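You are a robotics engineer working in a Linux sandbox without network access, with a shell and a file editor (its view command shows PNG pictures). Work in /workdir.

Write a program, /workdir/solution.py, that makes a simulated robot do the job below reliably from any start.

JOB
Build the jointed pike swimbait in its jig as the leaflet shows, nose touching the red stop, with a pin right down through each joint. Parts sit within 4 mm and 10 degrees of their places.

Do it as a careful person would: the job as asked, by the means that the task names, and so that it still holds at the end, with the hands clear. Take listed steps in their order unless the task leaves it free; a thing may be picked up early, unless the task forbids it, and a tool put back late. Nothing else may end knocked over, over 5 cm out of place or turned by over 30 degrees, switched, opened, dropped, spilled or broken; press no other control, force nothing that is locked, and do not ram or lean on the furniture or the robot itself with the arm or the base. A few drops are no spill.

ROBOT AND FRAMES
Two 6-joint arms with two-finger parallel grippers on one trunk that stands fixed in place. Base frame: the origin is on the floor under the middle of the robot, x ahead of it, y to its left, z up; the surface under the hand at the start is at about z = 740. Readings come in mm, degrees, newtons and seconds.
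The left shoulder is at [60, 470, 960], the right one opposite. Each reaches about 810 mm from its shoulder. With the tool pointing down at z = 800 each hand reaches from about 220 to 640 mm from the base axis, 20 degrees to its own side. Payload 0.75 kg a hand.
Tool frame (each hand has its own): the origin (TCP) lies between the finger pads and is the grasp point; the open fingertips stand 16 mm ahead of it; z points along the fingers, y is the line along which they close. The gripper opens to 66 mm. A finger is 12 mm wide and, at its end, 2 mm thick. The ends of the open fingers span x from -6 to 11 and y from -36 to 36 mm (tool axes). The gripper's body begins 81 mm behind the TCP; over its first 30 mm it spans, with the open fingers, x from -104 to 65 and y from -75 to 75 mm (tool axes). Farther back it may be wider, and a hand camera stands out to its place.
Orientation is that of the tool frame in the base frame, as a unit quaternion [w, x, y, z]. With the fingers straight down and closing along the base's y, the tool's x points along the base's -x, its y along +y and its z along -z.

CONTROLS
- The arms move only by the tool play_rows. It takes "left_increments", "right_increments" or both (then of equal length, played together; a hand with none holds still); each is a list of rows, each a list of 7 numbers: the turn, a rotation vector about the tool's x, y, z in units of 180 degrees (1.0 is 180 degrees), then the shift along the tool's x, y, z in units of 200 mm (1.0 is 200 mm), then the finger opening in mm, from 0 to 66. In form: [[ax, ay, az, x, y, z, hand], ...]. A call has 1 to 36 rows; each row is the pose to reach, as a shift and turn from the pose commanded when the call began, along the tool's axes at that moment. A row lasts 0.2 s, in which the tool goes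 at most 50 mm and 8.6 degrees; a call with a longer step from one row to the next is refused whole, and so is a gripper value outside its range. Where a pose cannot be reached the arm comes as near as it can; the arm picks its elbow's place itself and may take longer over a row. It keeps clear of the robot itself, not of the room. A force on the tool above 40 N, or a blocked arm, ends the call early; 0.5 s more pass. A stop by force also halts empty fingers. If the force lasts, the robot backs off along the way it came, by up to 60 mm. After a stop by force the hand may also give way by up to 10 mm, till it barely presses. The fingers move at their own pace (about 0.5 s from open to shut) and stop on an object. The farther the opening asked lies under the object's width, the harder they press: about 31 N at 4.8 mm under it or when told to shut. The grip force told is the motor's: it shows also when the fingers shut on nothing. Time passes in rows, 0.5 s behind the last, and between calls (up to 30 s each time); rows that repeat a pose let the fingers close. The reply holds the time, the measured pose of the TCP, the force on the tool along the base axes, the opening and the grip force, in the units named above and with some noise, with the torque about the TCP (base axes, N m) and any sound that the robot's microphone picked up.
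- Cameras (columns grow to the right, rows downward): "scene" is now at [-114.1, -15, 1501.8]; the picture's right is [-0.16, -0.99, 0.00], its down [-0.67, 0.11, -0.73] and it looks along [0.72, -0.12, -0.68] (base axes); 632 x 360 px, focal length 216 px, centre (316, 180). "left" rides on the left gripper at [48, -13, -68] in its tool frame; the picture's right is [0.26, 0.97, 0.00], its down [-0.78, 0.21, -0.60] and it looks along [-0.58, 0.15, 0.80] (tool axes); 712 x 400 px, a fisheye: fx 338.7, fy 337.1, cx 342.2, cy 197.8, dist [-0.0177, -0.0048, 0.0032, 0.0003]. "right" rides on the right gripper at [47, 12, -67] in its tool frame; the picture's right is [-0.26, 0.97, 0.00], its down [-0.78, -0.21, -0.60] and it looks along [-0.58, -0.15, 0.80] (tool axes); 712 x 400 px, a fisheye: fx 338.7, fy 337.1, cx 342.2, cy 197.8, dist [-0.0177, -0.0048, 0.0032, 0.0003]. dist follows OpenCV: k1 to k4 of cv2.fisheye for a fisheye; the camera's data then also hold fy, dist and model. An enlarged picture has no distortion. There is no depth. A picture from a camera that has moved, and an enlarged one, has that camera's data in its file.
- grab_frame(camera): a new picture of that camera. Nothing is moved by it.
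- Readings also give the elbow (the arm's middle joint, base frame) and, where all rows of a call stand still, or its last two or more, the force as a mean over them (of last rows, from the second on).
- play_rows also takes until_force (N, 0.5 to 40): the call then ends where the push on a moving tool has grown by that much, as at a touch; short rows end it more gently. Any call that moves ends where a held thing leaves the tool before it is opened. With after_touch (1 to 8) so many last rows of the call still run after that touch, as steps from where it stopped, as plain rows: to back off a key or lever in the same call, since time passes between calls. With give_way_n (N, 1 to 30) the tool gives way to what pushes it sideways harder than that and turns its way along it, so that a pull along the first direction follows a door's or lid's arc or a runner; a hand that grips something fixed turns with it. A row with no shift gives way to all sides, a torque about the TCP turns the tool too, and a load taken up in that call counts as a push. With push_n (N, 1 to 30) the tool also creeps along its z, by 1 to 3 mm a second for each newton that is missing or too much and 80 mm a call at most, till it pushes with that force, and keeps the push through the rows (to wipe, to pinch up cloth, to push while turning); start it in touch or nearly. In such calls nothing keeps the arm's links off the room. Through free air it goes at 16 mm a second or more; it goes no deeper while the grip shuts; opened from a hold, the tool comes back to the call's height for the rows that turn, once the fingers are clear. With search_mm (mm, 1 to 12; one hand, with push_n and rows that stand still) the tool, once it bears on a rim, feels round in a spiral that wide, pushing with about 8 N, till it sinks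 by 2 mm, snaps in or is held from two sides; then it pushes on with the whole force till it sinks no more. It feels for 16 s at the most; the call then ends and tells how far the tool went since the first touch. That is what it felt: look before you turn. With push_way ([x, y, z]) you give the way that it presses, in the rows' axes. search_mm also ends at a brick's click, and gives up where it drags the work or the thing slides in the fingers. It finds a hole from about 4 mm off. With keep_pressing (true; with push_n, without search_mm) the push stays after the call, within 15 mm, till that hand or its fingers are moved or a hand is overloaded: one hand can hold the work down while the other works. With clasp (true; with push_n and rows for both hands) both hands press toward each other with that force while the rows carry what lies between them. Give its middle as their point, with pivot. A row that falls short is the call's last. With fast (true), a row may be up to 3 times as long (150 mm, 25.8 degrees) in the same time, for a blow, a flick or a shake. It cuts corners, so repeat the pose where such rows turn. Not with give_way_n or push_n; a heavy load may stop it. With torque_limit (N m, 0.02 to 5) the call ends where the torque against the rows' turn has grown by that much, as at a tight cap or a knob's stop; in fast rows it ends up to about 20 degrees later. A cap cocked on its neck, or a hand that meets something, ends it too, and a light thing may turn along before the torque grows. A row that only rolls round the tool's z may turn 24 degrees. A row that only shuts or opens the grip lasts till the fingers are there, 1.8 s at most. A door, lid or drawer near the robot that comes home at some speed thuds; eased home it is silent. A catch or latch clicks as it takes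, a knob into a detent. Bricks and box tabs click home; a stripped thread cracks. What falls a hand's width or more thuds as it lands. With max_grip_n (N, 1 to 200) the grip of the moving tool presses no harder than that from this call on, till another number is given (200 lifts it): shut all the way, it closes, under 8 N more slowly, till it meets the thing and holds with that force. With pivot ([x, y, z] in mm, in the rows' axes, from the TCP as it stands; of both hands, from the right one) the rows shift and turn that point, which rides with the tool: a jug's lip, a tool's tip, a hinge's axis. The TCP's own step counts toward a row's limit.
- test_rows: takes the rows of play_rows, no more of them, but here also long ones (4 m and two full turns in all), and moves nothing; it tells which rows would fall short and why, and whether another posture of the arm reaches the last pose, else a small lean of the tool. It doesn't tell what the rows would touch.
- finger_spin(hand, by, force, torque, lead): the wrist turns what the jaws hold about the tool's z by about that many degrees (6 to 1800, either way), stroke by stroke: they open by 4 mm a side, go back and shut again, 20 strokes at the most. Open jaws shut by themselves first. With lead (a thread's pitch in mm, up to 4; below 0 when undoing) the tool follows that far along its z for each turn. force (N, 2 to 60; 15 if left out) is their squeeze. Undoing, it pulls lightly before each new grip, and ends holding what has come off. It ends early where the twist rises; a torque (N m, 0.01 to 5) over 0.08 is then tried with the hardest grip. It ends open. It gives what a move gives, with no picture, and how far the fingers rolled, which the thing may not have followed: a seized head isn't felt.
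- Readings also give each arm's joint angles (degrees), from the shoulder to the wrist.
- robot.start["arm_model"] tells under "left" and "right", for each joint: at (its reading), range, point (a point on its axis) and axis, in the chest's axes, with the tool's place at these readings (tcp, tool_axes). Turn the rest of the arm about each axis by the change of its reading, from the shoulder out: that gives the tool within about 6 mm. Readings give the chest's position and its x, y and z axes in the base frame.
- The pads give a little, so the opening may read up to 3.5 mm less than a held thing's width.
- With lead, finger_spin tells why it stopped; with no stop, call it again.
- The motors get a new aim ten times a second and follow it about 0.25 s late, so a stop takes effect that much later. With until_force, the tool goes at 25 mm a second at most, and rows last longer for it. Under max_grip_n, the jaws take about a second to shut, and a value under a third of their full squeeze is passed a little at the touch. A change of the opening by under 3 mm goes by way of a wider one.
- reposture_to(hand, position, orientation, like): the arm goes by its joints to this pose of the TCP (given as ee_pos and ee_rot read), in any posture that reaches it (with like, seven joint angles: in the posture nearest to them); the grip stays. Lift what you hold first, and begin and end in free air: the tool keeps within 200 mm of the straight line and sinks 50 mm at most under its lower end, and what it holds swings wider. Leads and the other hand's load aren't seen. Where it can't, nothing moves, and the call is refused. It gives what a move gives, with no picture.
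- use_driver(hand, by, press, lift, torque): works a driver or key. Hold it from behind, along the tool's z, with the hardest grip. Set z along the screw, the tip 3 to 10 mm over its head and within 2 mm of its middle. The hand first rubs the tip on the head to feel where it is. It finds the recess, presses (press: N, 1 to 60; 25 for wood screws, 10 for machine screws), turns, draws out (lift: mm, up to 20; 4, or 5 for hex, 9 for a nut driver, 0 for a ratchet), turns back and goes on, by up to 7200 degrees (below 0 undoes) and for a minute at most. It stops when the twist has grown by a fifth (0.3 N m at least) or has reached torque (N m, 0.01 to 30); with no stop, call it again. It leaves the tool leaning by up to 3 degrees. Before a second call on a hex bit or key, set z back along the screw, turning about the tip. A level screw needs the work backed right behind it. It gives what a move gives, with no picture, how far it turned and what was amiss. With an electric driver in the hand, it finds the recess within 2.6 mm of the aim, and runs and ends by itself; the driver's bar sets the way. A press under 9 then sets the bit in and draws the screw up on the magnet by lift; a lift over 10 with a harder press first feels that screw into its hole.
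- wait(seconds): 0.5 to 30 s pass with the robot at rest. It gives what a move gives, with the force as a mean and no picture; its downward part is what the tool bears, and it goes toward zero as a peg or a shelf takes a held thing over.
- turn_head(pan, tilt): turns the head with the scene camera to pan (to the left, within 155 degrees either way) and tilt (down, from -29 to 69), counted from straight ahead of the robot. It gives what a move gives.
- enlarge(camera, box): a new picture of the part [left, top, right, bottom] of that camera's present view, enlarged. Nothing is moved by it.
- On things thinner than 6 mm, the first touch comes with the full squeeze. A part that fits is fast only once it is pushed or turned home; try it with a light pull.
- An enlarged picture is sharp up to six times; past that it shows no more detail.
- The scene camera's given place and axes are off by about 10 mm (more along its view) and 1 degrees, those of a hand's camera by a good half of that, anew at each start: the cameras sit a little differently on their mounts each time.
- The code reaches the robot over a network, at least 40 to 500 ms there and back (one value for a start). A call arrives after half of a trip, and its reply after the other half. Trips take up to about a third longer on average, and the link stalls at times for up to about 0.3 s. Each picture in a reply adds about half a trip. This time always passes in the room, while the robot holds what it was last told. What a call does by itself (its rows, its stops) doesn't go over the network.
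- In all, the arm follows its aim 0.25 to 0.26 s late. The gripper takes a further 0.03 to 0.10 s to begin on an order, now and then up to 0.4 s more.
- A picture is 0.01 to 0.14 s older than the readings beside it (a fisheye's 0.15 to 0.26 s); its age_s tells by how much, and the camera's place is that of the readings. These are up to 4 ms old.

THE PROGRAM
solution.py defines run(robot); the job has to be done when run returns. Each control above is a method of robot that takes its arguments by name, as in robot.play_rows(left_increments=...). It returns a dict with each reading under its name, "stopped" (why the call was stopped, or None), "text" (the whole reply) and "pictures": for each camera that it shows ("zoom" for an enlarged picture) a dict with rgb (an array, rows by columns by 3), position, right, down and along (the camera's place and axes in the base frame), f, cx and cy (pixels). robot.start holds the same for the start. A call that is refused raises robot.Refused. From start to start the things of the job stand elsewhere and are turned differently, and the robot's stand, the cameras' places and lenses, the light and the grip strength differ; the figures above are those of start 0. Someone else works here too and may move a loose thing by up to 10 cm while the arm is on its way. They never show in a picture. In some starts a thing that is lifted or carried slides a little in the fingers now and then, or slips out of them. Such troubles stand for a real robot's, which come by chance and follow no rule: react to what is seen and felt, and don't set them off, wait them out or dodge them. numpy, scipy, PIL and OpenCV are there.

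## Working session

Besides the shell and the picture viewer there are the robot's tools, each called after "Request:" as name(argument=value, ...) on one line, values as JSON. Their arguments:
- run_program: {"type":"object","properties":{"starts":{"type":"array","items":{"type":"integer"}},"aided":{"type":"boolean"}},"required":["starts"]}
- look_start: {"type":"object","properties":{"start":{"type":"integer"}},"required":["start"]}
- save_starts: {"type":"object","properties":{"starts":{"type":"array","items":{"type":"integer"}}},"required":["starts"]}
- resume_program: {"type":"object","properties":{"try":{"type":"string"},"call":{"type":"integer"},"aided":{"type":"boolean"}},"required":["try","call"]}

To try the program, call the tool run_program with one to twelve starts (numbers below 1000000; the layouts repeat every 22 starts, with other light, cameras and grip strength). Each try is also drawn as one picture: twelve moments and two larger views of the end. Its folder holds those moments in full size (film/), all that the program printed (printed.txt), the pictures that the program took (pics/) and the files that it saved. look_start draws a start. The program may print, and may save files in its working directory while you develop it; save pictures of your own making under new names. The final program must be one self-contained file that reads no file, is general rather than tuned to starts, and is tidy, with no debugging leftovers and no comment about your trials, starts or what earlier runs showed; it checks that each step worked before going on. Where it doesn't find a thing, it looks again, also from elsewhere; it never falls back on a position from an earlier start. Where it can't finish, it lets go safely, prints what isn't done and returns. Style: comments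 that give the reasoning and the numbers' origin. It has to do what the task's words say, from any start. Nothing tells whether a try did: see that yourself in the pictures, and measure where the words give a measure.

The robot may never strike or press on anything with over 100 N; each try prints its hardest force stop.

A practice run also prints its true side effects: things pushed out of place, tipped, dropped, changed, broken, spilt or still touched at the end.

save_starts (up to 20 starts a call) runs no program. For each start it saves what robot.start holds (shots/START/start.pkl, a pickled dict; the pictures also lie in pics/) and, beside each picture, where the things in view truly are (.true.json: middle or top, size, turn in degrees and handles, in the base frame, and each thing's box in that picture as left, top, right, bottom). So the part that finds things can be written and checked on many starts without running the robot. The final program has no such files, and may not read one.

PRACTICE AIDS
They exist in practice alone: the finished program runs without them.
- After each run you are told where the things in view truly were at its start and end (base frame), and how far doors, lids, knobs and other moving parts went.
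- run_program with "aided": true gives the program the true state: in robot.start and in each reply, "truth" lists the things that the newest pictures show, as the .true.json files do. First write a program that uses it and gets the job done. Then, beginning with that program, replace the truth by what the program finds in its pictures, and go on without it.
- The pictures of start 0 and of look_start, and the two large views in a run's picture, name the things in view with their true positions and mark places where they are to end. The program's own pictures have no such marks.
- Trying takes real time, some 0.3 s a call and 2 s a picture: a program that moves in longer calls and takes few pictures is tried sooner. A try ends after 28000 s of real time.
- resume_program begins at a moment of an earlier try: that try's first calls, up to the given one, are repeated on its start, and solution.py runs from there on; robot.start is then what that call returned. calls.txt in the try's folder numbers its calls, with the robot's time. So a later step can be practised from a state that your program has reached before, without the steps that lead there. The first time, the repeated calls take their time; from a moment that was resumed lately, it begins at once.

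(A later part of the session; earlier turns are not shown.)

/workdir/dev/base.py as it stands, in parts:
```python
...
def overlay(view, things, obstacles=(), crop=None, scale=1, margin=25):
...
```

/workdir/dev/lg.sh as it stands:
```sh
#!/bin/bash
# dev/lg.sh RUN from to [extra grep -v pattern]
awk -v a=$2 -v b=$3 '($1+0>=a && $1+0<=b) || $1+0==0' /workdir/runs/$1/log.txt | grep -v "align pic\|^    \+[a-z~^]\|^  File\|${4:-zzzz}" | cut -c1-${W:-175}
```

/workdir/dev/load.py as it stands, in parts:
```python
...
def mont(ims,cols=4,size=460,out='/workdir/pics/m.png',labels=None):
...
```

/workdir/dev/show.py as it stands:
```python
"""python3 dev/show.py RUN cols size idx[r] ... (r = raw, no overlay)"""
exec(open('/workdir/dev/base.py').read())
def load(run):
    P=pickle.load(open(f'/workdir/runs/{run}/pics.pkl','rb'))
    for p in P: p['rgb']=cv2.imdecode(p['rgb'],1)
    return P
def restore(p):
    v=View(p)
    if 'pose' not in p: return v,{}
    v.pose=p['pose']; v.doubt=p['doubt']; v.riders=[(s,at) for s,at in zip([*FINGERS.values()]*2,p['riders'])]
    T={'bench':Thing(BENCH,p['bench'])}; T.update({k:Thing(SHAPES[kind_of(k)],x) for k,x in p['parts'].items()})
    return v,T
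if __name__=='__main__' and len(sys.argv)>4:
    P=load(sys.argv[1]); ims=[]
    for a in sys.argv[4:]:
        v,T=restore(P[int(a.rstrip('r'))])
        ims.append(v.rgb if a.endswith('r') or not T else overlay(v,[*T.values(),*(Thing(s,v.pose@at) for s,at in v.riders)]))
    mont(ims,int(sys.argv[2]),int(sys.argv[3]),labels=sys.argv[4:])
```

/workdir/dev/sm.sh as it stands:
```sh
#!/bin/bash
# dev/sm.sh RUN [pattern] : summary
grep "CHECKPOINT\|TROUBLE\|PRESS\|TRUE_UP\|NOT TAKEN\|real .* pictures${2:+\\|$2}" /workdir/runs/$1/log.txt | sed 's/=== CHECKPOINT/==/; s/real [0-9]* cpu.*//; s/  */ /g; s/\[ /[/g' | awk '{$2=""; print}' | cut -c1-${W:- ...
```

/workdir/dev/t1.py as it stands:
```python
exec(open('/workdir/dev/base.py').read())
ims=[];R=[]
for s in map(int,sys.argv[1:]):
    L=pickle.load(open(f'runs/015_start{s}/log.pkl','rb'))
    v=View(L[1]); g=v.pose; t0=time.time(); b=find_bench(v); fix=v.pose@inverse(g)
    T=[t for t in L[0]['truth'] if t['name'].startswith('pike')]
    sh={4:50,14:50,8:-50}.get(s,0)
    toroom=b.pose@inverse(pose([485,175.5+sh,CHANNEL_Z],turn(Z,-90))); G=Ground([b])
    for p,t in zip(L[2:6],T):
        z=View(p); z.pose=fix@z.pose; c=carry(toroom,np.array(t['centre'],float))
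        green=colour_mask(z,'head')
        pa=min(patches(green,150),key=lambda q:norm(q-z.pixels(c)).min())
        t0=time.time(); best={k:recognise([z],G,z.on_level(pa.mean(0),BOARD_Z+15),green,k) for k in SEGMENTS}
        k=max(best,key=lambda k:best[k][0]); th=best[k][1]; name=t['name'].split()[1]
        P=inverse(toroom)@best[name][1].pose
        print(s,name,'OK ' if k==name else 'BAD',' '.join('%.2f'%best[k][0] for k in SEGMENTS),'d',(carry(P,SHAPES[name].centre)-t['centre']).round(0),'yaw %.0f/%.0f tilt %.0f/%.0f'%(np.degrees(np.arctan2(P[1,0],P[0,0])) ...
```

```bash
cd /workdir && ls runs | grep ^015 | tr '\n' ' '; python3 dev/t1.py 2 9 2>&1 | tail -9
```

```text
015_start1 015_start10 015_start12 015_start16 015_start18 015_start2 015_start3 015_start4 015_start6 015_start7 015_start8 015_start9 2 head OK  0.79 0.51 0.48 0.35 d [ 0. -1.  1.] yaw 177/177 tilt 1/0 t 13.7
2 chest OK  0.46 0.70 0.41 0.36 d [ 1. -0.  1.] yaw -134/-134 tilt 0/0 t 13.9
2 belly OK  0.39 0.40 0.73 0.35 d [ 1. -1. -2.] yaw -26/-25 tilt 18/17 t 15.5
2 tail OK  0.35 0.37 0.44 0.67 d [ 0. -1.  0.] yaw 32/34 tilt 91/90 t 13.8
9 head OK  0.62 0.34 0.40 0.27 d [ 0. -1. -0.] yaw 127/127 tilt 92/90 t 12.0
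9 chest OK  0.51 0.75 0.50 0.41 d [ 1. -1.  1.] yaw -43/-43 tilt 1/0 t 13.3
9 belly OK  0.45 0.48 0.75 0.40 d [ 0. -2.  1.] yaw 10/10 tilt 0/0 t 14.2
9 tail OK  0.50 0.32 0.36 0.71 d [-0. -2.  1.] yaw -118/-118 tilt 0/0 t 13.9
```

Request:
run_program(starts=[132,133,134,135,136,137,138,139,140,141,142,143], aided=true)

```text
start 132: the program ran to its end; ended at 720 s after 466 calls; force stops 0; side effects: none; picture: runs/036_start132/film.png
truly, at the start (base frame, mm): pike head middle [379.0, 300.0, 761.0], turned -109.0 degrees; pike chest segment middle [467.0, 223.0, 773.0], turned -5.0 degrees; pike belly segment middle [389.0, 1.0, 762.0], turned -178.0 degrees; pike tail segment middle [585.0, 369.0, 772.0], turned 75.0 degrees; hinge pin middle [559.0, -139.0, 772.0], turned -90.0 degrees; tail fin middle [600.0, 72.0, 774.0], turned -90.0 degrees; dorsal fin middle [600.0, -22.0, 779.0], turned -90.0 degrees; swimbait jig middle [485.0, 47.0, 771.0], turned -90.0 degrees; swimbait board middle [530.0, 50.0, 756.0], turned -90.0 degrees; black lead middle [521.0, -415.0, 742.0]
truly, at the end (base frame, mm): pike head middle [483.0, 139.0, 790.0], turned -90.0 degrees; pike chest segment middle [484.0, 83.0, 791.0], turned -90.0 degrees; pike belly segment middle [483.0, 36.0, 791.0], turned -90.0 degrees; pike tail segment middle [485.0, -9.0, 790.0], turned -88.0 degrees; hinge pin middle [483.0, 108.0, 794.0], turned -19.0 degrees; hinge pin middle [483.0, 59.0, 794.0], turned -11.0 degrees; hinge pin middle [483.0, 14.0, 794.0], turned -100.0 degrees; tail fin middle [485.0, -56.0, 793.0], turned -92.0 degrees; dorsal fin middle [485.0, -11.0, 815.0], turned -88.0 degrees; yellow lead middle [520.0, 515.0, 742.0]; yellow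 lead middle [520.0, -500.0, 742.0]; black lead middle [521.0, 600.0, 742.0]; black lead middle [521.0, -415.0, 742.0]; yellow plug middle [648.0, -520.0, 747.0], turned -90.0 degrees; yellow plug middle [648.0, 535.0, 747.0], turned -90.0 degrees; black plug middle [646.0, 580.0, 747.0], turned -90.0 degrees
The swimbait is built.

start 133: the program ran to its end; ended at 1006 s after 540 calls; force stops 0; side effects: none; picture: runs/036_start133/film.png
truly, at the start (base frame, mm): pike head middle [455.0, 333.0, 772.0], turned -76.0 degrees; pike chest segment middle [609.0, 330.0, 773.0], turned -9.0 degrees; pike belly segment middle [442.0, -223.0, 773.0], turned 150.0 degrees; pike tail segment middle [519.0, 341.0, 772.0], turned -115.0 degrees; tail fin middle [600.0, 72.0, 774.0], turned -90.0 degrees; dorsal fin middle [600.0, -22.0, 779.0], turned -90.0 degrees; swimbait jig middle [485.0, 47.0, 771.0], turned -90.0 degrees; swimbait board middle [530.0, 50.0, 756.0], turned -90.0 degrees
truly, at the end (base frame, mm): pike head middle [485.0, 139.0, 790.0], turned -90.0 degrees; pike chest segment middle [484.0, 83.0, 791.0], turned -91.0 degrees; pike belly segment middle [482.0, 36.0, 791.0], turned -91.0 degrees; pike tail segment middle [484.0, -10.0, 790.0], turned -88.0 degrees; hinge pin middle [485.0, 108.0, 794.0], turned -34.0 degrees; hinge pin middle [483.0, 59.0, 794.0], turned -11.0 degrees; hinge pin middle [483.0, 14.0, 794.0], turned -11.0 degrees; tail fin middle [486.0, -57.0, 793.0], turned -87.0 degrees; dorsal fin middle [484.0, -12.0, 815.0], turned -88.0 degrees; yellow lead middle [520.0, 515.0, 742.0]; black lead middle [521.0, 600.0, 742.0]; yellow lead middle [520.0, -500.0, 742.0]; black lead middle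 [521.0, -415.0, 742.0]; yellow plug middle [648.0, 535.0, 747.0], turned -90.0 degrees; black plug middle [646.0, 580.0, 747.0], turned -90.0 degrees; yellow plug middle [648.0, 495.0, 747.0], turned -90.0 degrees
The swimbait is built.

start 134: the program ran to its end; ended at 926 s after 518 calls; force stops 0; side effects: none; picture: runs/036_start134/film.png
truly, at the start (base frame, mm): pike head middle [588.0, 174.0, 772.0], turned 177.0 degrees; pike chest segment middle [607.0, 277.0, 773.0], turned -134.0 degrees; pike belly segment middle [382.0, 155.0, 765.0], turned -25.0 degrees; pike tail segment middle [526.0, 433.0, 751.0], turned 34.0 degrees; tail fin middle [600.0, 73.0, 774.0], turned -90.0 degrees; dorsal fin middle [600.0, -22.0, 779.0], turned -90.0 degrees; swimbait jig middle [485.0, 48.0, 771.0], turned -90.0 degrees; swimbait board middle [530.0, 50.0, 756.0], turned -90.0 degrees
truly, at the end (base frame, mm): pike head middle [484.0, 139.0, 790.0], turned -89.0 degrees; pike chest segment middle [486.0, 84.0, 791.0], turned -88.0 degrees; pike belly segment middle [486.0, 36.0, 791.0], turned -88.0 degrees; pike tail segment middle [487.0, -9.0, 790.0], turned -92.0 degrees; hinge pin middle [484.0, 109.0, 794.0], turned -13.0 degrees; hinge pin middle [486.0, 59.0, 794.0], turned -8.0 degrees; hinge pin middle [487.0, 14.0, 794.0], turned -91.0 degrees; tail fin middle [487.0, -56.0, 793.0], turned -89.0 degrees; dorsal fin middle [487.0, -12.0, 815.0], turned -93.0 degrees; yellow lead middle [520.0, 515.0, 742.0]; black lead middle [520.0, 600.0, 742.0]; yellow lead middle [521.0, -500.0, 742.0]; black lead middle [521.0, -415.0, 742.0]; yellow plug middle [648.0, 535.0, 747.0], turned -90.0 degrees; black plug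 middle [645.0, 580.0, 747.0], turned -90.0 degrees; yellow plug middle [648.0, 495.0, 747.0], turned -90.0 degrees
The swimbait is built.

start 135: the program ran to its end; ended at 741 s after 438 calls; force stops 0; side effects: none; picture: runs/036_start135/film.png
truly, at the start (base frame, mm): pike head middle [402.0, 339.0, 771.0], turned 150.0 degrees; pike chest segment middle [484.0, 357.0, 773.0], turned 95.0 degrees; pike belly segment middle [440.0, -220.0, 773.0], turned 14.0 degrees; pike tail segment middle [447.0, 267.0, 772.0], turned -49.0 degrees; tail fin middle [600.0, 73.0, 774.0], turned -90.0 degrees; dorsal fin middle [600.0, -22.0, 779.0], turned -90.0 degrees; swimbait jig middle [485.0, 48.0, 771.0], turned -90.0 degrees; swimbait board middle [530.0, 50.0, 756.0], turned -90.0 degrees
truly, at the end (base frame, mm): pike head middle [483.0, 139.0, 790.0], turned -90.0 degrees; pike chest segment middle [483.0, 83.0, 791.0], turned -90.0 degrees; pike belly segment middle [483.0, 36.0, 791.0], turned -90.0 degrees; pike tail segment middle [484.0, -9.0, 790.0], turned -89.0 degrees; hinge pin middle [482.0, 108.0, 794.0], turned 11.0 degrees; hinge pin middle [482.0, 59.0, 794.0], turned -14.0 degrees; hinge pin middle [483.0, 14.0, 794.0], turned -17.0 degrees; tail fin middle [483.0, -56.0, 793.0], turned -92.0 degrees; dorsal fin middle [484.0, -12.0, 815.0], turned -90.0 degrees; yellow lead middle [521.0, -500.0, 742.0]; yellow lead middle [520.0, 515.0, 742.0]; black lead middle [520.0, 600.0, 742.0]; black lead middle [521.0, -415.0, 742.0]; yellow plug middle [648.0, -520.0, 747.0], turned -90.0 degrees; yellow plug middle [648.0, -480.0, 747.0], turned -90.0 degrees; yellow plug middle [648.0, 535.0, 747.0], turned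 -90.0 degrees
The swimbait is built.

start 136: the program ran to its end; ended at 859 s after 440 calls; force stops 0; side effects: none; picture: runs/036_start136/film.png
truly, at the start (base frame, mm): pike head middle [387.0, 75.0, 765.0], turned -167.0 degrees; pike chest segment middle [562.0, 203.0, 773.0], turned 66.0 degrees; pike belly segment middle [373.0, 193.0, 762.0], turned -39.0 degrees; pike tail segment middle [500.0, 429.0, 772.0], turned -30.0 degrees; hinge pin middle [559.0, -89.0, 772.0], turned -90.0 degrees; hinge pin middle [559.0, -124.0, 772.0], turned -90.0 degrees; hinge pin middle [559.0, -159.0, 772.0], turned -90.0 degrees; tail fin middle [600.0, 122.0, 774.0], turned -90.0 degrees; dorsal fin middle [600.0, 28.0, 779.0], turned -90.0 degrees; swimbait jig middle [485.0, 97.0, 771.0], turned -90.0 degrees; black lead middle [521.0, -365.0, 742.0]; swimbait board middle [530.0, 100.0, 756.0], turned -90.0 degrees
truly, at the end (base frame, mm): pike head middle [485.0, 188.0, 790.0], turned -90.0 degrees; pike chest segment middle [484.0, 132.0, 791.0], turned -91.0 degrees; pike belly segment middle [484.0, 85.0, 791.0], turned -89.0 degrees; pike tail segment middle [486.0, 40.0, 790.0], turned -89.0 degrees; hinge pin middle [485.0, 158.0, 794.0], turned -102.0 degrees; hinge pin middle [484.0, 107.0, 794.0], turned -14.0 degrees; hinge pin middle [485.0, 63.0, 794.0], turned -100.0 degrees; tail fin middle [486.0, -7.0, 793.0], turned -92.0 degrees; dorsal fin middle [486.0, 38.0, 815.0], turned -89.0 degrees; yellow lead middle [520.0, -450.0, 742.0]; yellow lead middle [520.0, 565.0, 742.0]; black lead middle [521.0, 650.0, 742.0]; black lead middle [521.0, -365.0, 742.0]; yellow plug middle [648.0, -470.0, 747.0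], turned -90.0 degrees; yellow plug middle [648.0, -430.0, 747.0], turned -90.0 degrees; yellow plug middle [648.0, 545.0, 747.0], turned -90.0 degrees
The swimbait is built.

start 137: the program ran to its end; ended at 1284 s after 749 calls; force stops 0; side effects: none; picture: runs/036_start137/film.png
truly, at the start (base frame, mm): pike head middle [530.0, 284.0, 772.0], turned -102.0 degrees; pike chest segment middle [575.0, 177.0, 773.0], turned -109.0 degrees; pike belly segment middle [625.0, -256.0, 773.0], turned -64.0 degrees; pike tail segment middle [476.0, 426.0, 761.0], turned -83.0 degrees; tail fin middle [600.0, 72.0, 774.0], turned -90.0 degrees; dorsal fin middle [600.0, -22.0, 779.0], turned -90.0 degrees; swimbait jig middle [485.0, 47.0, 771.0], turned -90.0 degrees; swimbait board middle [530.0, 50.0, 756.0], turned -90.0 degrees
truly, at the end (base frame, mm): pike head middle [485.0, 139.0, 790.0], turned -91.0 degrees; pike chest segment middle [485.0, 84.0, 791.0], turned -91.0 degrees; pike belly segment middle [484.0, 36.0, 791.0], turned -91.0 degrees; pike tail segment middle [484.0, -9.0, 790.0], turned -87.0 degrees; hinge pin middle [485.0, 109.0, 794.0], turned -12.0 degrees; hinge pin middle [484.0, 60.0, 794.0], turned -12.0 degrees; hinge pin middle [483.0, 14.0, 794.0], turned 14.0 degrees; tail fin middle [485.0, -56.0, 793.0], turned -90.0 degrees; dorsal fin middle [484.0, -11.0, 815.0], turned -87.0 degrees; yellow lead middle [520.0, 515.0, 742.0]; black lead middle [521.0, 600.0, 742.0]; yellow lead middle [520.0, -500.0, 742.0]; black lead middle [521.0, -415.0, 742.0]; yellow plug middle [648.0, 535.0, 747.0], turned -90.0 degrees; black plug middle [646.0, 580.0, 747.0], turned -90.0 degrees; yellow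 plug middle [648.0, 495.0, 747.0], turned -90.0 degrees
The swimbait is built.

start 138: the program ran to its end; ended at 879 s after 507 calls; force stops 0; side effects: none; picture: runs/036_start138/film.png
truly, at the start (base frame, mm): pike head middle [369.0, 293.0, 752.0], turned 55.0 degrees; pike chest segment middle [556.0, 302.0, 773.0], turned -5.0 degrees; pike belly segment middle [550.0, -278.0, 773.0], turned -83.0 degrees; pike tail segment middle [395.0, 129.0, 761.0], turned 99.0 degrees; hinge pin middle [559.0, -174.0, 772.0], turned -90.0 degrees; hinge pin middle [559.0, -209.0, 772.0], turned -90.0 degrees; tail fin middle [600.0, 72.0, 774.0], turned -90.0 degrees; dorsal fin middle [600.0, -22.0, 779.0], turned -90.0 degrees; swimbait jig middle [485.0, 47.0, 771.0], turned -90.0 degrees; swimbait board middle [530.0, 50.0, 756.0], turned -90.0 degrees; black lead middle [521.0, -415.0, 742.0]; yellow lead middle [520.0, -500.0, 742.0]; black plug middle [646.0, -395.0, 747.0], turned -90.0 degrees; black plug middle [646.0, -435.0, 747.0], turned -90.0 degrees; yellow plug middle [648.0, -480.0, 747.0], turned -90.0 degrees
truly, at the end (base frame, mm): pike head middle [483.0, 139.0, 790.0], turned -89.0 degrees; pike chest segment middle [484.0, 83.0, 791.0], turned -89.0 degrees; pike belly segment middle [484.0, 36.0, 791.0], turned -89.0 degrees; pike tail segment middle [485.0, -10.0, 790.0], turned -90.0 degrees; hinge pin middle [483.0, 108.0, 794.0], turned -12.0 degrees; hinge pin middle [484.0, 59.0, 794.0], turned -7.0 degrees; hinge pin middle [485.0, 14.0, 794.0], turned -10.0 degrees; tail fin middle [485.0, -57.0, 794.0], turned -90.0 degrees; dorsal fin middle [485.0, -12.0, 815.0], turned -91.0 degrees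; yellow lead middle [520.0, -500.0, 742.0]; yellow lead middle [520.0, 515.0, 742.0]; black lead middle [521.0, 600.0, 742.0]; black lead middle [521.0, -415.0, 742.0]; yellow plug middle [648.0, -520.0, 747.0], turned -90.0 degrees; yellow plug middle [648.0, -480.0, 747.0], turned -90.0 degrees; yellow plug middle [648.0, 535.0, 747.0], turned -90.0 degrees
The swimbait is built.

start 139: the program ran to its end; ended at 1366 s after 796 calls; force stops 0; side effects: none; picture: runs/036_start139/film.png
truly, at the start (base frame, mm): pike head middle [446.0, 310.0, 772.0], turned 139.0 degrees; pike chest segment middle [624.0, 370.0, 773.0], turned -8.0 degrees; pike belly segment middle [629.0, -263.0, 773.0], turned -1.0 degrees; pike tail segment middle [382.0, 202.0, 763.0], turned 11.0 degrees; hinge pin middle [559.0, -174.0, 772.0], turned -90.0 degrees; hinge pin middle [559.0, -209.0, 772.0], turned -90.0 degrees; tail fin middle [600.0, 72.0, 774.0], turned -90.0 degrees; dorsal fin middle [600.0, -22.0, 779.0], turned -90.0 degrees; swimbait jig middle [485.0, 47.0, 771.0], turned -90.0 degrees; swimbait board middle [530.0, 50.0, 756.0], turned -90.0 degrees; black lead middle [521.0, -415.0, 742.0]; yellow lead middle [520.0, -500.0, 742.0]; black plug middle [646.0, -395.0, 747.0], turned -90.0 degrees; black plug middle [646.0, -435.0, 747.0], turned -90.0 degrees; yellow plug middle [648.0, -480.0, 747.0], turned -90.0 degrees
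truly, at the end (base frame, mm): pike head middle [483.0, 139.0, 790.0], turned -90.0 degrees; pike chest segment middle [483.0, 84.0, 791.0], turned -90.0 degrees; pike belly segment middle [483.0, 36.0, 791.0], turned -90.0 degrees; pike tail segment middle [483.0, -9.0, 790.0], turned -90.0 degrees; hinge pin middle [483.0, 109.0, 794.0], turned -11.0 degrees; hinge pin middle [483.0, 59.0, 794.0], turned -12.0 degrees; hinge pin middle [483.0, 15.0, 794.0], turned -9.0 degrees; tail fin middle [482.0, -56.0, 793.0], turned -92.0 degrees; dorsal fin middle [505.0, -82.0, 771.0], turned 127.0 degrees; yellow lead middle [520.0, -500.0, 742.0]; yellow lead middle [520.0, 515.0, 742.0]; black lead middle [521.0, 600.0, 742.0]; black lead middle [521.0, -415.0, 742.0]; yellow plug middle [648.0, -520.0, 747.0], turned -90.0 degrees; yellow plug middle [648.0, -480.0, 747.0], turned -90.0 degrees; yellow plug middle [648.0, 535.0, 747.0], turned -90.0 degrees
pin 2: the pin 2 is not in its hole
pin 2: the pin 2 is nowhere to be seen
dorsal fin: the dorsal fin is not in its hole
dorsal fin: no hand can bring the dorsal fin to its place
dorsal fin: no hand can bring the dorsal fin to its place
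dorsal fin: no hand can bring the dorsal fin to its place
dorsal fin: no hand can bring the dorsal fin to its place
dorsal fin: no hand can bring the dorsal fin to its place
dorsal fin: no hand can bring the dorsal fin to its place
dorsal fin: no hand can bring the dorsal fin to its place
dorsal fin: no hand can bring the dorsal fin to its place
dorsal fin: no hand can bring the dorsal fin to its place
dorsal fin: no hand can bring the dorsal fin to its place
dorsal fin: no hand can bring the dorsal fin to its place
Not done: the dorsal fin is not in.

start 140: the program ran to its end; ended at 798 s after 527 calls; force stops 0; side effects: none; picture: runs/036_start140/film.png
truly, at the start (base frame, mm): pike head middle [385.0, 85.0, 761.0], turned -127.0 degrees; pike chest segment middle [478.0, 366.0, 766.0], turned -71.0 degrees; pike belly segment middle [385.0, -34.0, 766.0], turned 5.0 degrees; pike tail segment middle [625.0, 121.0, 772.0], turned 125.0 degrees; tail fin middle [600.0, 22.0, 774.0], turned -90.0 degrees; dorsal fin middle [600.0, -72.0, 779.0], turned -90.0 degrees; swimbait jig middle [485.0, -3.0, 771.0], turned -90.0 degrees; swimbait board middle [530.0, 0.0, 756.0], turned -90.0 degrees; black lead middle [521.0, -465.0, 742.0]; yellow lead middle [520.0, -550.0, 742.0]; black plug middle [646.0, -445.0, 747.0], turned -90.0 degrees; black plug middle [646.0, -485.0, 747.0], turned -90.0 degrees; yellow plug middle [648.0, -530.0, 747.0], turned -90.0 degrees; yellow plug middle [648.0, -570.0, 747.0], turned -90.0 degrees
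truly, at the end (base frame, mm): pike head middle [483.0, 89.0, 790.0], turned -90.0 degrees; pike chest segment middle [483.0, 33.0, 791.0], turned -90.0 degrees; pike belly segment middle [485.0, -14.0, 791.0], turned -89.0 degrees; pike tail segment middle [487.0, -58.0, 790.0], turned -90.0 degrees; hinge pin middle [483.0, 58.0, 794.0], turned -15.0 degrees; hinge pin middle [484.0, 9.0, 794.0], turned -11.0 degrees; hinge pin middle [485.0, -36.0, 794.0], turned -80.0 degrees; tail fin middle [485.0, -106.0, 793.0], turned -93.0 degrees; dorsal fin middle [486.0, -61.0, 815.0], turned -90.0 degrees; black lead middle [521.0, 550.0, 742.0]; yellow lead middle [520.0, -550.0, 742.0]; black lead middle [521.0, -465.0, 742.0]; yellow lead middle [520.0, 465.0, 742.0]; black plug middle [646.0, 530.0, 747.0], turned -90.0 degrees; yellow plug middle [648.0, -530.0, 747.0], turned -90.0 degrees; black plug middle [646.0, -485.0, 747.0], turned -90.0 degrees
The swimbait is built.

start 141: the program ran to its end; ended at 812 s after 524 calls; force stops 0; side effects: none; picture: runs/036_start141/film.png
truly, at the start (base frame, mm): pike head middle [329.0, 71.0, 752.0], turned 127.0 degrees; pike chest segment middle [606.0, 225.0, 773.0], turned -43.0 degrees; pike belly segment middle [595.0, -254.0, 773.0], turned 10.0 degrees; pike tail segment middle [616.0, 305.0, 772.0], turned -118.0 degrees; tail fin middle [600.0, 72.0, 774.0], turned -90.0 degrees; black lead middle [521.0, -415.0, 742.0]; yellow lead middle [520.0, -500.0, 742.0]; black plug middle [646.0, -395.0, 747.0], turned -90.0 degrees; black plug middle [646.0, -435.0, 747.0], turned -90.0 degrees; yellow plug middle [648.0, -480.0, 747.0], turned -90.0 degrees; black lead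 middle [521.0, 600.0, 742.0]; yellow plug middle [648.0, -520.0, 747.0], turned -90.0 degrees; yellow lead middle [520.0, 515.0, 742.0]; swimbait jig middle [485.0, 47.0, 771.0], turned -90.0 degrees; swimbait board middle [530.0, 50.0, 756.0], turned -90.0 degrees
truly, at the end (base frame, mm): pike head middle [482.0, 139.0, 790.0], turned -89.0 degrees; pike chest segment middle [482.0, 83.0, 791.0], turned -88.0 degrees; pike belly segment middle [483.0, 36.0, 791.0], turned -88.0 degrees; pike tail segment middle [485.0, -9.0, 790.0], turned -91.0 degrees; hinge pin middle [482.0, 108.0, 794.0], turned -33.0 degrees; hinge pin middle [483.0, 59.0, 794.0], turned -9.0 degrees; hinge pin middle [484.0, 14.0, 794.0], turned -103.0 degrees; tail fin middle [483.0, -56.0, 793.0], turned -93.0 degrees; dorsal fin middle [485.0, -12.0, 815.0], turned -92.0 degrees; yellow lead middle [520.0, 515.0, 742.0]; yellow lead middle [520.0, -500.0, 742.0]; black lead middle [521.0, 600.0, 742.0]; black lead middle [521.0, -415.0, 742.0]; yellow plug middle [648.0, -520.0, 747.0], turned -90.0 degrees; yellow plug middle [648.0, 535.0, 747.0], turned -90.0 degrees; yellow plug middle [648.0, 495.0, 747.0], turned -90.0 degrees
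The swimbait is built.

start 142: the program ran to its end; ended at 1487 s after 891 calls; force stops 0; side effects: none; picture: runs/036_start142/film.png
truly, at the start (base frame, mm): pike head middle [556.0, 422.0, 761.0], turned 30.0 degrees; pike chest segment middle [488.0, 433.0, 754.0], turned 23.0 degrees; pike belly segment middle [441.0, -239.0, 773.0], turned -97.0 degrees; pike tail segment middle [414.0, 298.0, 772.0], turned -161.0 degrees; hinge pin middle [559.0, -139.0, 772.0], turned -90.0 degrees; hinge pin middle [559.0, -174.0, 772.0], turned -90.0 degrees; tail fin middle [600.0, 72.0, 774.0], turned -90.0 degrees; dorsal fin middle [600.0, -22.0, 779.0], turned -90.0 degrees; swimbait jig middle [485.0, 47.0, 771.0], turned -90.0 degrees; swimbait board middle [530.0, 50.0, 756.0], turned -90.0 degrees; black lead middle [521.0, -415.0, 742.0]
truly, at the end (base frame, mm): pike head middle [483.0, 139.0, 790.0], turned -90.0 degrees; pike chest segment middle [483.0, 83.0, 791.0], turned -88.0 degrees; pike belly segment middle [485.0, 36.0, 791.0], turned -86.0 degrees; pike tail segment middle [489.0, -9.0, 790.0], turned -86.0 degrees; hinge pin middle [487.0, 15.0, 794.0], turned -97.0 degrees; tail fin middle [492.0, -56.0, 793.0], turned -87.0 degrees; dorsal fin middle [543.0, -3.0, 753.0], turned 157.0 degrees; yellow lead middle [520.0, 515.0, 742.0]; yellow lead middle [520.0, -500.0, 742.0]; black lead middle [521.0, 600.0, 742.0]; black lead middle [521.0, -415.0, 742.0]; yellow plug middle [648.0, -520.0, 747.0], turned -90.0 degrees; yellow plug middle [648.0, -480.0, 747.0], turned -90.0 degrees; black plug middle [646.0, -435.0, 747.0], turned -90.0 degrees; black plug middle [646.0, -395.0, 747.0], turned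 -90.0 degrees
pin 2: the pin 2 is not in its hole
dorsal fin: the dorsal fin is not in its hole
dorsal fin: no hand can bring the dorsal fin to its place
dorsal fin: no hand can bring the dorsal fin to its place
dorsal fin: no hand can bring the dorsal fin to its place
finish: the dorsal fin is not in its hole
dorsal fin: no hand can bring the dorsal fin to its place
dorsal fin: no hand can bring the dorsal fin to its place
dorsal fin: no hand can bring the dorsal fin to its place
dorsal fin: no hand can bring the dorsal fin to its place
finish: the dorsal fin is not in its hole
dorsal fin: no hand can bring the dorsal fin to its place
dorsal fin: no hand can bring the dorsal fin to its place
Not done: the dorsal fin is not in.

start 143: the program ran to its end; ended at 912 s after 482 calls; force stops 0; side effects: none; picture: runs/036_start143/film.png
truly, at the start (base frame, mm): pike head middle [542.0, 358.0, 772.0], turned -123.0 degrees; pike chest segment middle [390.0, 219.0, 762.0], turned -96.0 degrees; pike belly segment middle [374.0, -109.0, 762.0], turned 102.0 degrees; pike tail segment middle [445.0, 352.0, 772.0], turned -168.0 degrees; hinge pin middle [559.0, -139.0, 772.0], turned -90.0 degrees; hinge pin middle [559.0, -209.0, 772.0], turned -90.0 degrees; tail fin middle [600.0, 73.0, 774.0], turned -90.0 degrees; dorsal fin middle [600.0, -22.0, 779.0], turned -90.0 degrees; swimbait jig middle [485.0, 48.0, 771.0], turned -90.0 degrees; swimbait board middle [530.0, 50.0, 756.0], turned -90.0 degrees; black lead middle [521.0, -415.0, 742.0]
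truly, at the end (base frame, mm): pike head middle [484.0, 139.0, 790.0], turned -90.0 degrees; pike chest segment middle [483.0, 84.0, 791.0], turned -90.0 degrees; pike belly segment middle [485.0, 36.0, 791.0], turned -89.0 degrees; pike tail segment middle [487.0, -9.0, 790.0], turned -89.0 degrees; hinge pin middle [484.0, 108.0, 794.0], turned -34.0 degrees; hinge pin middle [483.0, 59.0, 794.0], turned -9.0 degrees; hinge pin middle [486.0, 14.0, 794.0], turned -12.0 degrees; tail fin middle [486.0, -56.0, 793.0], turned -93.0 degrees; dorsal fin middle [487.0, -11.0, 815.0], turned -88.0 degrees; yellow lead middle [520.0, 515.0, 742.0]; black lead middle [520.0, 600.0, 742.0]; yellow lead middle [521.0, -500.0, 742.0]; black lead middle [521.0, -415.0, 742.0]; yellow plug middle [648.0, 535.0, 747.0], turned -90.0 degrees; yellow plug middle [648.0, 495.0, 747.0], turned -90.0 degrees; black plug middle [645.0, 580.0, 747.0], turned -90.0 degrees
The swimbait is built.
```

```bash
cd /workdir && for r in 137 139 142; do dev/sm.sh 036_start$r | cut -c1-1500; done
```

```text
0  == begin|20  == head|23  NOT TAKEN|60  == chest|92  == pin 1|133  == belly|162  == pin 2|162  TRUE_UP belly {}|229  == tail|267  == pin 3|307  == tail fin|384  == dorsal fin|437  == finish|437  == finish|445  TRUE_UP belly {'centred': True}|462  == finish|462  == finish|470  TRUE_UP belly {'centred': True}|487  == finish|487  == finish|495  TRUE_UP belly {'centred': True}|512  == finish|512  == finish|520  TRUE_UP belly {'centred': True}|541  == finish|541  == finish|549  TRUE_UP belly {'centred': True}|566  == finish|566  == finish|574  TRUE_UP tail fin {'centred': True}|588  == finish|588  == finish|596  TRUE_UP belly {'centred': True}|613  == finish|613  == finish|621  TRUE_UP belly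 {'centred': True}|638  == finish|638  == finish|646  TRUE_UP belly {'centred': True}|663  == finish|663  == finish|671  TRUE_UP belly {'centred': True}|688  == finish|688  == finish|696  TRUE_UP belly {'centred': True}|713  == finish|713  == finish|721  TRUE_UP belly {'centred': True}|738  == finish|738  == finish|749  == end|749  real 1864 s, 209 pictures|
0  == begin|21  == head|48  == chest|50  NOT TAKEN|87  == pin 1|144  == belly|204  == pin 2|248  TROUBLE the pin 2 is not in its hole|248  == pin 2|257  TROUBLE the pin 2 is not in its hole|257  TRUE_UP belly {}|273  TRUE_UP belly {}|289  TRUE_UP belly {}|382  TROUBLE the pin 2 is nowhere to be seen|382  == pin 2|385  == tail|416  == pin 3|458  == tail fin|523  == dorsal fin|579  TROUBLE the dorsal fin is not in its hole|579  == dorsal fin|588  TROUBLE the dorsal fin is not in its hole|602  TROUBLE no hand can bring the dorsal fin to its place|602  == dorsal fin|608  TROUBLE the dorsal fin is not in its hole|621  TROUBLE no hand can bring the dorsal fin to its place|621  == dorsal fin|627  TROUBLE the dorsal fin is not in its hole|640  TROUBLE no hand can bring the dorsal fin to its place|640  == dorsal fin|646  TROUBLE the dorsal fin is not in its hole|659  TROUBLE no hand can bring the dorsal fin to its place|659  == dorsal fin|665  TROUBLE the dorsal fin is not in its hole|678  TROUBLE no hand can bring the dorsal fin to its place|678  == dorsal fin|684  TROUBLE the dorsal fin is not in its hole|697  TROUBLE no hand can bring the dorsal fin to its place|697  == dorsal fin|703  TROUBLE the dorsal fin is not in its hole|717  TROUBLE no hand can bring the dorsal fin to its place|717  == dorsal fin|723  TROUBLE the dorsal fin is not in its hole|736  TROUBLE no hand can bring the dorsal fin to its place|736  == dorsal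 fin|742  TROUBLE the dorsal fin is not in its hole|755  TROU
0  == begin|22  == head|47  == chest|95  == pin 1|142  == belly|177  == pin 2|221  TROUBLE the pin 2 is not in its hole|221  == pin 2|225  PRESS pin 2|242  == tail|267  == pin 3|267  TRUE_UP tail {}|284  TRUE_UP tail {}|298  TRUE_UP tail {}|361  == tail fin|477  == dorsal fin|644  TROUBLE the dorsal fin is not in its hole|644  == dorsal fin|651  TROUBLE the dorsal fin is not in its hole|665  TROUBLE no hand can bring the dorsal fin to its place|665  == dorsal fin|671  TROUBLE the dorsal fin is not in its hole|684  TROUBLE no hand can bring the dorsal fin to its place|684  == dorsal fin|690  TROUBLE the dorsal fin is not in its hole|703  TROUBLE no hand can bring the dorsal fin to its place|703  == dorsal fin|724  TROUBLE the fingers shut to 0.0 mm instead of on the dorsal fin|724  == finish|724  == finish|737  TROUBLE the dorsal fin is not in its hole|737  == dorsal fin|745  TROUBLE the dorsal fin is not in its hole|759  TROUBLE no hand can bring the dorsal fin to its place|759  == dorsal fin|766  TROUBLE the dorsal fin is not in its hole|779  TROUBLE no hand can bring the dorsal fin to its place|779  == dorsal fin|786  TROUBLE the dorsal fin is not in its hole|799  TROUBLE no hand can bring the dorsal fin to its place|799  == dorsal fin|806  TROUBLE the dorsal fin is not in its hole|819  TROUBLE no hand can bring the dorsal fin to its place|819  == dorsal fin|835  TROUBLE the fingers shut to 0.1 mm instead of on the dorsal fin|835  == finish|835  == finish|848  TROUBLE the d
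```

```bash
cd /workdir && W=200 dev/lg.sh 036_start139 523 602 "review\|glide\|settle\|travel\|identify"; echo; W=200 dev/lg.sh 036_start142 590 646 "review\|glide\|settle\|travel\|identify\|grip"
```

```text
   0    0.0 === CHECKPOINT begin real 0 cpu 1
 523  879.6 PROUD tail fin 0.2 [136] 0.67 [205.3  -4.4  23.1] r[1.4 3.1 0.6]
 523  879.6 === CHECKPOINT dorsal fin real 1264 cpu 140
 523  879.6 TRUTH head [38. -2. 21.] y0 t0; chest seg [93. -2. 22.] y0 t0; belly seg [141.  -3.  22.] y0 t0; tail segm [186.  -2.  21.] y-1 t1; tail fin [233.  -4.  24.] y-2 t6; hinge pin [68. -2. 25.
 523  879.6 take dorsal fin right at [ 4.  0. 10.] tilt 46 camera down
 526  888.6 track dorsal fin pics [137] 0.80 [197.4 115.3   7.3] r[-1.1 -0.3 -0.2] moved [ 0.4  0.1  0.4 -0.3  1.1 -0.2]
 528  890.5 track dorsal fin pics [138] 0.85 [197.9 115.    7.3] r[-0.4 -0.4 -0.3] moved [-0.3 -0.5 -0.  -0.2 -0.7 -0.1]
 531  894.4 sink r True 2 miss [ 0.4 -0.8  0.4] F[-6.8 -3.7  2.6] w19.7 g0
 532  895.6 fingers r F[-7.6 -4.9  1.9] w3.1 g21
 535  899.2 draw_out True 3 F[ 0.1 -0.9 -2.3] w3.1 g21
 540  910.7 land r False 1 miss [-0.6  2.  10.4] F[-2.4 -1.5  2.2] w3.1 g21
 545  919.3 grip dorsal fin pics [141, 142] 0.73 moved (tool axes) [-1.5  0.1 -0.6 -0.1 -1.  -1.5]
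 545  919.3 SIGHT dorsal fin True [141, 142] tip [-1.9  2.7 21. ] axis [-0.2 -2.1] host [158.1  -1.6   0.5] r[-0.3 -0.3 -2.4] ['0.75', '0.76', '0.71', '0.70']
 549  927.7 sink r True 3 miss [-0.6  0.6 -0.4] F[2.  1.8 1.7] w3.1 g21
 553  935.6 sink r True 2 miss [-0.7 -0.5 -1.4] F[1.1 0.4 1.4] w3.1 g21
 556  942.4 sink r True 1 miss [-1.1  0.9  1.2] F[1.3 0.9 2.8] w3.1 g21
 558  946.3 sink r True 1 miss [-0.3  0.6  0.6] F[-0.7  0.7  0.8] w3.1 g21
 558  946.3 land r True 13 miss [-0.3  0.6  0.6] F[-0.7  0.7  0.8] w3.1 g21
 560  946.3 grip dorsal fin pics [143, 144] 0.75 moved (tool axes) [ 0.4 -0.7  0.2  2.4 -1.3  3.4]
 560  946.3 SIGHT dorsal fin True [143, 144] tip [-0.7  0.8  5.1] axis [1.  1.3] host [158.2  -1.9   0.5] r[-0.1  0.1 -1.3] ['0.81', '0.75', '0.60', '0.79']
 562  952.0 sink r True 1 miss [-0.5 -0.   0.8] F[-1.  -1.   1.6] w3.1 g21
 562  952.0 land r True 2 miss [-0.5 -0.   0.8] F[-1.  -1.   1.6] w3.1 g21
 564  952.0 grip dorsal fin pics [145, 146] 0.73 moved (tool axes) [ 0.5 -0.2  0.7  0.3  1.6  1.7]
 564  952.0 SIGHT dorsal fin True [145, 146] tip [0.1 0.1 6.1] axis [-1.7  1. ] host [158.   -2.    0.6] r[-0.2  0.3 -1.2] ['0.76', '0.76', '0.61', '0.82']
 569  959.1 sink r False 5 miss [-0.5  0.1  5.9] F[-1.3 -2.4  6.6] w3.1 g21
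 571  959.1 grip dorsal fin pics [147, 148] 0.75 moved (tool axes) [ 0.4 -0.1  0.6 -0.5  0.5  0.6]
 571  959.1 SIGHT dorsal fin True [147, 148] tip [ 0.3 -0.6 -2. ] axis [-1.7  1.9] host [157.3  -2.3   0.6] r[-0.8  0.4 -0.8] ['0.80', '0.76', '0.63', '0.83']
 572  962.0 sink r False 1 miss [-0.9  1.7 10.1] F[-1.3 -4.8  9.3] w3.1 g21
 574  963.9 fingers r F[-3.5 -1.8  0.8] w19.0 g0
 576  965.5 PROUD dorsal fin None [149] 0.09 [186.3  -1.9  42.9] r[-0.3  0.2 -1.5]
 579  968.0 PROUD dorsal fin None [151] 0.10 [186.3  -2.   43. ] r[-0.2  0.2 -1.8]
 579  968.0 TROUBLE the dorsal fin is not in its hole
 579  968.0 === CHECKPOINT dorsal fin real 1362 cpu 149
 579  968.0 TRUTH head [38. -2. 21.] y0 t0; chest seg [93. -2. 22.] y0 t0; belly seg [141.  -2.  22.] y0 t0; tail segm [186.  -2.  21.] y0 t1; tail fin [233.  -3.  24.] y-2 t6; dorsal fi [259.  20.   
 584  979.7 PROUD dorsal fin None [153] 0.34 [186.9  -1.8  43.1] r[ 0.   0.3 -0.4]
 588  988.4 PROUD dorsal fin None [155] 0.10 [186.5  -2.3  43.2] r[ 0.1  0.2 -1.6]
 588  988.4 TROUBLE the dorsal fin is not in its hole
 592  998.4 FIND dorsal fin
 592  998.4 TRUE dorsal fi [259.  20.   2.] y-143 t90;
 594  998.4 track ? pics [159] 0.16 [197.7 115.2   7.2] r[-3.5 -0.6  2. ] moved [ 0.4 -0.1  0.3 -0.6  3.5  2. ]
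 602 1011.0 FOUND dorsal fin [259.9  19.1   2. ]
 602 1011.0 TRUE dorsal fi [259.  20.   2.] y-143 t90;
 602 1011.0 TROUBLE no hand can bring the dorsal fin to its place
 602 1011.0 === CHECKPOINT dorsal fin real 1410 cpu 160
 602 1011.0 TRUTH head [38. -2. 21.] y0 t0; chest seg [93. -2. 22.] y0 t0; belly seg [141.  -2.  22.] y0 t0; tail segm [186.  -2.  21.] y0 t1; tail fin [233.  -3.  24.] y-2 t6; dorsal fi [259.  20.   

   0    0.0 === CHECKPOINT begin real 0 cpu 1
 591  928.2 SIGHT dorsal fin True [135, 136] tip [-0.9  1.4 -0.6] axis [1.9 0.3] host [156.6   1.6   0.8] r[-1.3  0.7  5. ] ['0.81', '0.78', '0.63', '0.88']
 595  936.0 sink r True 3 miss [-0.9  0.1 -0.8] F[1.6 0.6 1.3] w3.3 g26
 598  941.0 sink r True 2 miss [-0.7  0.6 -0.5] F[2.2 1.3 1.5] w3.3 g26
 602  948.7 sink r True 2 miss [-1.2  1.5  1.2] F[1.2 1.3 1. ] w3.3 g26
 605  953.7 sink r True 2 miss [-0.8  1.4  0.9] F[ 0.  -1.1  1.4] w3.3 g26
 608  958.6 sink r True 2 miss [-1.1 -0.   0.7] F[1.  1.8 1.6] w3.3 g26
 611  965.3 sink r True 1 miss [ 0.2 -0.5  1. ] F[-3.  -1.9  2.3] w3.3 g26
 611  965.3 land r True 20 miss [ 0.2 -0.5  1. ] F[-3.  -1.9  2.3] w3.3 g26
 613  965.3 SIGHT dorsal fin True [137, 138] tip [-0.6 -0.3  6.2] axis [0.2 2.6] host [157.    1.8   0.9] r[-0.6  1.1  4.7] ['0.76', '0.83', '0.67', '0.86']
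 618  972.3 sink r False 5 miss [-1.4  0.4  6.3] F[-1.2 -2.3  5.7] w3.3 g26
 620  972.3 SIGHT dorsal fin True [139, 140] tip [-0.3 -0.7 -1.3] axis [0.3 2. ] host [156.5   1.6   0.8] r[-1.1  0.8  4.8] ['0.78', '0.80', '0.64', '0.87']
 623  979.0 sink r True 2 miss [-0.3  0.7 -0.7] F[1.1 0.8 1.7] w3.3 g26
 623  979.0 land r True 3 miss [-0.3  0.7 -0.7] F[1.1 0.8 1.7] w3.3 g26
 625  979.0 SIGHT dorsal fin True [141, 142] tip [-0.9 -0.6  5.2] axis [2. 0.] host [156.9   2.    0.9] r[-0.5  1.   4.5] ['0.79', '0.79', '0.67', '0.86']
 628  985.6 sink r True 2 miss [-0.4  0.5 -0.4] F[1.3 0.7 1.8] w3.3 g26
 628  985.6 land r True 3 miss [-0.4  0.5 -0.4] F[1.3 0.7 1.8] w3.3 g26
 630  985.6 SIGHT dorsal fin True [143, 144] tip [-0.  -1.7  4.8] axis [1.4 1.4] host [156.8   2.    1. ] r[-0.4  1.2  4.6] ['0.80', '0.78', '0.67', '0.87']
 634  991.7 sink r False 4 miss [-1.1  0.8  5.8] F[ 1.5 -0.3  6.4] w3.3 g25
 636  991.7 SIGHT dorsal fin True [145, 146] tip [-0.1 -1.  -1.6] axis [ 0.5 -0. ] host [156.4   1.8   0.8] r[-1.4  0.9  4.6] ['0.77', '0.78', '0.62', '0.87']
 637  994.4 sink r False 1 miss [-0.7 -0.7 10. ] F[-0.8 -2.3  8.5] w3.3 g26
 639  996.5 fingers r F[ 3.7  2.2 -0.9] w20.1 g0
 641  998.2 PROUD dorsal fin None [147] 0.16 [186.    4.6  42.8] r[-0.8  0.8  2.8]
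 644 1000.5 PROUD dorsal fin None [149] 0.15 [186.1   4.3  42.9] r[-0.5  0.6  2.5]
 644 1000.5 TROUBLE the dorsal fin is not in its hole
 644 1000.5 === CHECKPOINT dorsal fin real 1425 cpu 137
 644 1000.5 TRUTH head [38. -2. 21.] y0 t0; chest seg [94. -2. 22.] y2 t0; belly seg [141.   0.  22.] y4 t0; tail segm [186.   4.  21.] y4 t1; tail fin [233.   7.  24.] y3 t6; hinge pin [209.  16.  93
```

```bash
cd /workdir && W=200 dev/lg.sh 036_start139 232 292 "review\|glide\|settle\|travel\|identify\|grip\|track\|fingers" | cut -c1-190;  W=200 dev/lg.sh 036_start139 382 385 "glide\|settle\|travel\|identify"; echo; W=200 dev/lg.sh 036_start142 205 242 "glide\|settle\|travel\|identify\|grip"
```

```text
   0    0.0 === CHECKPOINT begin real 0 cpu 1
 233  414.0 SIGHT pin 2 True [52, 53] tip [-0.3 -0.8  9. ] axis [0.4 0.3] host [61.7 -2.2  0.4] r[-0.1  0.2  0.6] ['0.78', '0.81', '0.75', '0.80']
 237  419.8 sink r True 4 miss [ 0.6 -2.5  1.2] F[-2.2 -0.6  1.6] w6.4 g21
 241  424.0 sink r False 4 miss [-2.8  2.1  9.7] F[-1.6 -1.3  8.4] w6.4 g21
 245  427.8 PROUD pin 2 None [54] 0.43 [117.1  -2.4  46.9] r[-0.1  0.  -0.2]
 248  431.7 PROUD pin 2 None [56] 0.35 [117.   -2.7  47.1] r[ 0.3 -0.  -0.1]
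 248  431.7 TROUBLE the pin 2 is not in its hole
 248  431.7 === CHECKPOINT pin 2 real 689 cpu 93
 248  431.7 TRUTH head [38. -2. 21.] y0 t0; chest seg [94. -2. 22.] y0 t0; belly seg [142.   0.  22.] y0 t0; hinge pin [68. -2. 25.] y79 t0; hinge pin [117.  -1.  48.] y80 t6;
 253  444.9 PROUD pin 2 None [58] 0.47 [117.1  -2.1  47.2] r[ 0.6 -0.2  0.3]
 257  453.1 PROUD pin 2 None [60] 0.45 [117.3  -2.6  47.3] r[-0.4 -0.2 -0. ]
 257  453.1 TROUBLE the pin 2 is not in its hole
 257  453.1 TRUE_UP belly {}
 257  453.1 take belly left at [30.  0. 22.] tilt 20 camera down
 264  464.5 sink l True 2 miss [-0.8 -1.7 -0.3] F[-0.8  1.5  0.2] w42.8 g0
 273  473.9 HOME belly misfit 2.7 [-0.  -2.5  0.2] r[-0.4  0.1  0.6] [62.6 -3.   0.6] r[-1.4 -0.2 -0.2] [114.7  -0.2  -0.2] r[ 1.6 -0.   0.2]
 273  473.9 TRUE_UP belly {}
 273  473.9 take belly left at [30.  0. 22.] tilt 20 camera down
 280  482.7 sink l True 2 miss [ 0.3 -1.   0.3] F[-1.1  0.6  0.6] w43.3 g0
 289  492.4 HOME belly misfit 2.1 [-0.  -2.5  0.2] r[-0.4  0.1  0.6] [62.1 -3.3  0.6] r[-1.5 -0.2 -0.1] [113.   -0.3  -0.3] r[ 1.9 -0.1 -0.9]
 289  492.4 TRUE_UP belly {}
 289  492.4 take belly left at [30.  0. 22.] tilt 20 camera down
   0    0.0 === CHECKPOINT begin real 0 cpu 1
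 382  661.4 TROUBLE the pin 2 is nowhere to be seen
 382  661.4 === CHECKPOINT pin 2 real 961 cpu 107
 382  661.4 TRUTH head [38. -2. 21.] y0 t0; chest seg [94. -2. 22.] y0 t0; belly seg [141.  -2.  22.] y-1 t0; hinge pin [68. -2. 25.] y79 t0; hinge pin [118.  -3.  25.] y78 t0;
 385  665.7 review [106] 0.73 [37.5 -2.2 21.8] [93.1 -2.8 23.2] [141.8  -2.3  22.2] nose 0.7
 385  665.7 PROUD pin 2 -0.0 [106] 0.70 [117.6  -2.4  47.2] r[-0.8  0.7  0.2]
 385  665.7 === CHECKPOINT tail real 970 cpu 108
 385  665.7 TRUTH head [38. -2. 21.] y0 t0; chest seg [94. -2. 22.] y0 t0; belly seg [141.  -2.  22.] y-1 t0; hinge pin [68. -2. 25.] y79 t0; hinge pin [118.  -3.  25.] y78 t0;
 385  665.7 take tail left at [27.  0. 22.] tilt 37 camera up

   0    0.0 === CHECKPOINT begin real 0 cpu 1
 209  368.2 sink r True 5 miss [ 0.3 -2.6 -0.6] F[-1.9 -1.1  0.9] w6.4 g26
 213  372.3 sink r False 4 miss [-2.2  2.5  9.1] F[-0.6 -0.6  6.8] w6.4 g25
 215  374.4 fingers r F[1.6 1.7 0.8] w23.3 g0
 217  376.1 review [48] 0.85 [37.3 -1.  21.8] [93.1 -0.7 22.8] [142.2   1.6  23. ] nose 0.4
 217  376.1 PROUD pin 2 None [48] 0.45 [117.5  -0.7  46.8] r[ 0.1 -0.2  0. ]
 221  386.0 review [50] 0.85 [37.2 -1.5 21.8] [93.1 -0.9 23. ] [142.2   1.4  23.1] nose 0.4
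 221  386.0 PROUD pin 2 None [50] 0.47 [117.5  -0.8  46.9] r[ 0.3 -0.1  0.4]
 221  386.0 TROUBLE the pin 2 is not in its hole
 221  386.0 === CHECKPOINT pin 2 real 612 cpu 67
 221  386.0 TRUTH head [38. -1. 21.] y0 t0; chest seg [94. -1. 22.] y0 t0; belly seg [143.   2.  22.] y-1 t0; hinge pin [209.  16.  93.] y-149 t82; hinge pin [68. -1. 25.] y77 t0; hinge pin [247.  28.
 225  397.4 review [52] 0.83 [37.3 -1.4 21.8] [93.  -0.6 23. ] [142.2   1.5  23. ] nose 0.5
 225  397.4 PROUD pin 2 16.4 [52] 0.47 [117.3  -0.6  63.5] r[ 2.3 -0.4  0.6]
 225  397.4 PRESS pin 2
 230  407.9 sink l True 2 miss [-0.2 -0.9 -0.8] F[ 0.6 -1.7  1.4] w0.0 g21
 230  407.9 land l True 3 miss [-0.2 -0.9 -0.8] F[ 0.6 -1.7  1.4] w0.0 g21
 238  416.2 sink l False 8 miss [1.3 3.8 3.5] F[-0.3  0.6 10.8] w0.0 g20
 242  420.2 review [55] 0.85 [37.4 -1.2 21.8] [93.5 -0.7 23.3] [142.    1.3  23.3] nose 0.6
 242  420.2 PROUD pin 2 0.0 [55] 0.70 [117.7   0.1  47.3] r[-0.5 -0.2  1.8]
 242  420.2 === CHECKPOINT tail real 649 cpu 70
 242  420.2 TRUTH head [38. -1. 21.] y1 t0; chest seg [94.  0. 22.] y3 t0; belly seg [142.   2.  22.] y-1 t0; hinge pin [209.  16.  93.] y-149 t82; hinge pin [69. -1. 25.] y81 t0; hinge pin [247.  28.
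 242  420.2 take tail left at [27.  0. 22.] tilt 30 camera up
```

```bash
cd /workdir && python3 - <<'E'
exec(open('/workdir/dev/show.py').read().split("if __name__")[0])
ims=[];labs=[]
for run,idx in (('036_start139',(52,53,54,56)),('036_start142',(46,47,48,50))):
    P=load(run)
    for i in idx:
        v,T=restore(P[i]); ims.append(overlay(v,[T[k] for k in T if k in('pin 2','chest','belly')],list(T.values())) if T else v.rgb); labs.append(f'{run[-3:]} {i}')
mont(ims,4,440,labels=labs)
E
W=200 dev/lg.sh 036_start142 196 209 "glide\|settle\|travel\|identify"
```

```text
   0    0.0 === CHECKPOINT begin real 0 cpu 1
 199  352.8 grip pin 2 pics [44, 45] 0.79 moved (tool axes) [ 1.   0.3 -1.2 -0.2 -2.2 -0.1]
 199  352.8 SIGHT pin 2 True [44, 45] tip [ 4.3  1.6 20.1] axis [-2.7  0. ] host [62.4 -0.4  0. ] r[ 0.2 -0.3 -0.5] ['0.85', '0.84', '0.87', '0.79']
 202  361.5 sink r True 1 miss [-0.5 -0.4  1.1] F[0.8 1.4 1.8] w6.4 g26
 202  361.5 land r True 3 miss [-0.5 -0.4  1.1] F[0.8 1.4 1.8] w6.4 g26
 204  361.5 grip pin 2 pics [46, 47] 0.80 moved (tool axes) [-0.1 -0.  -0.1 -0.   0.1 -0. ]
 204  361.5 SIGHT pin 2 True [46, 47] tip [-0.4 -0.6  9.4] axis [-0.1 -0.3] host [62.3 -0.8  0.1] r[-0.1 -0.2 -0.3] ['0.83', '0.89', '0.87', '0.79']
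 209  368.2 sink r True 5 miss [ 0.3 -2.6 -0.6] F[-1.9 -1.1  0.9] w6.4 g26
```

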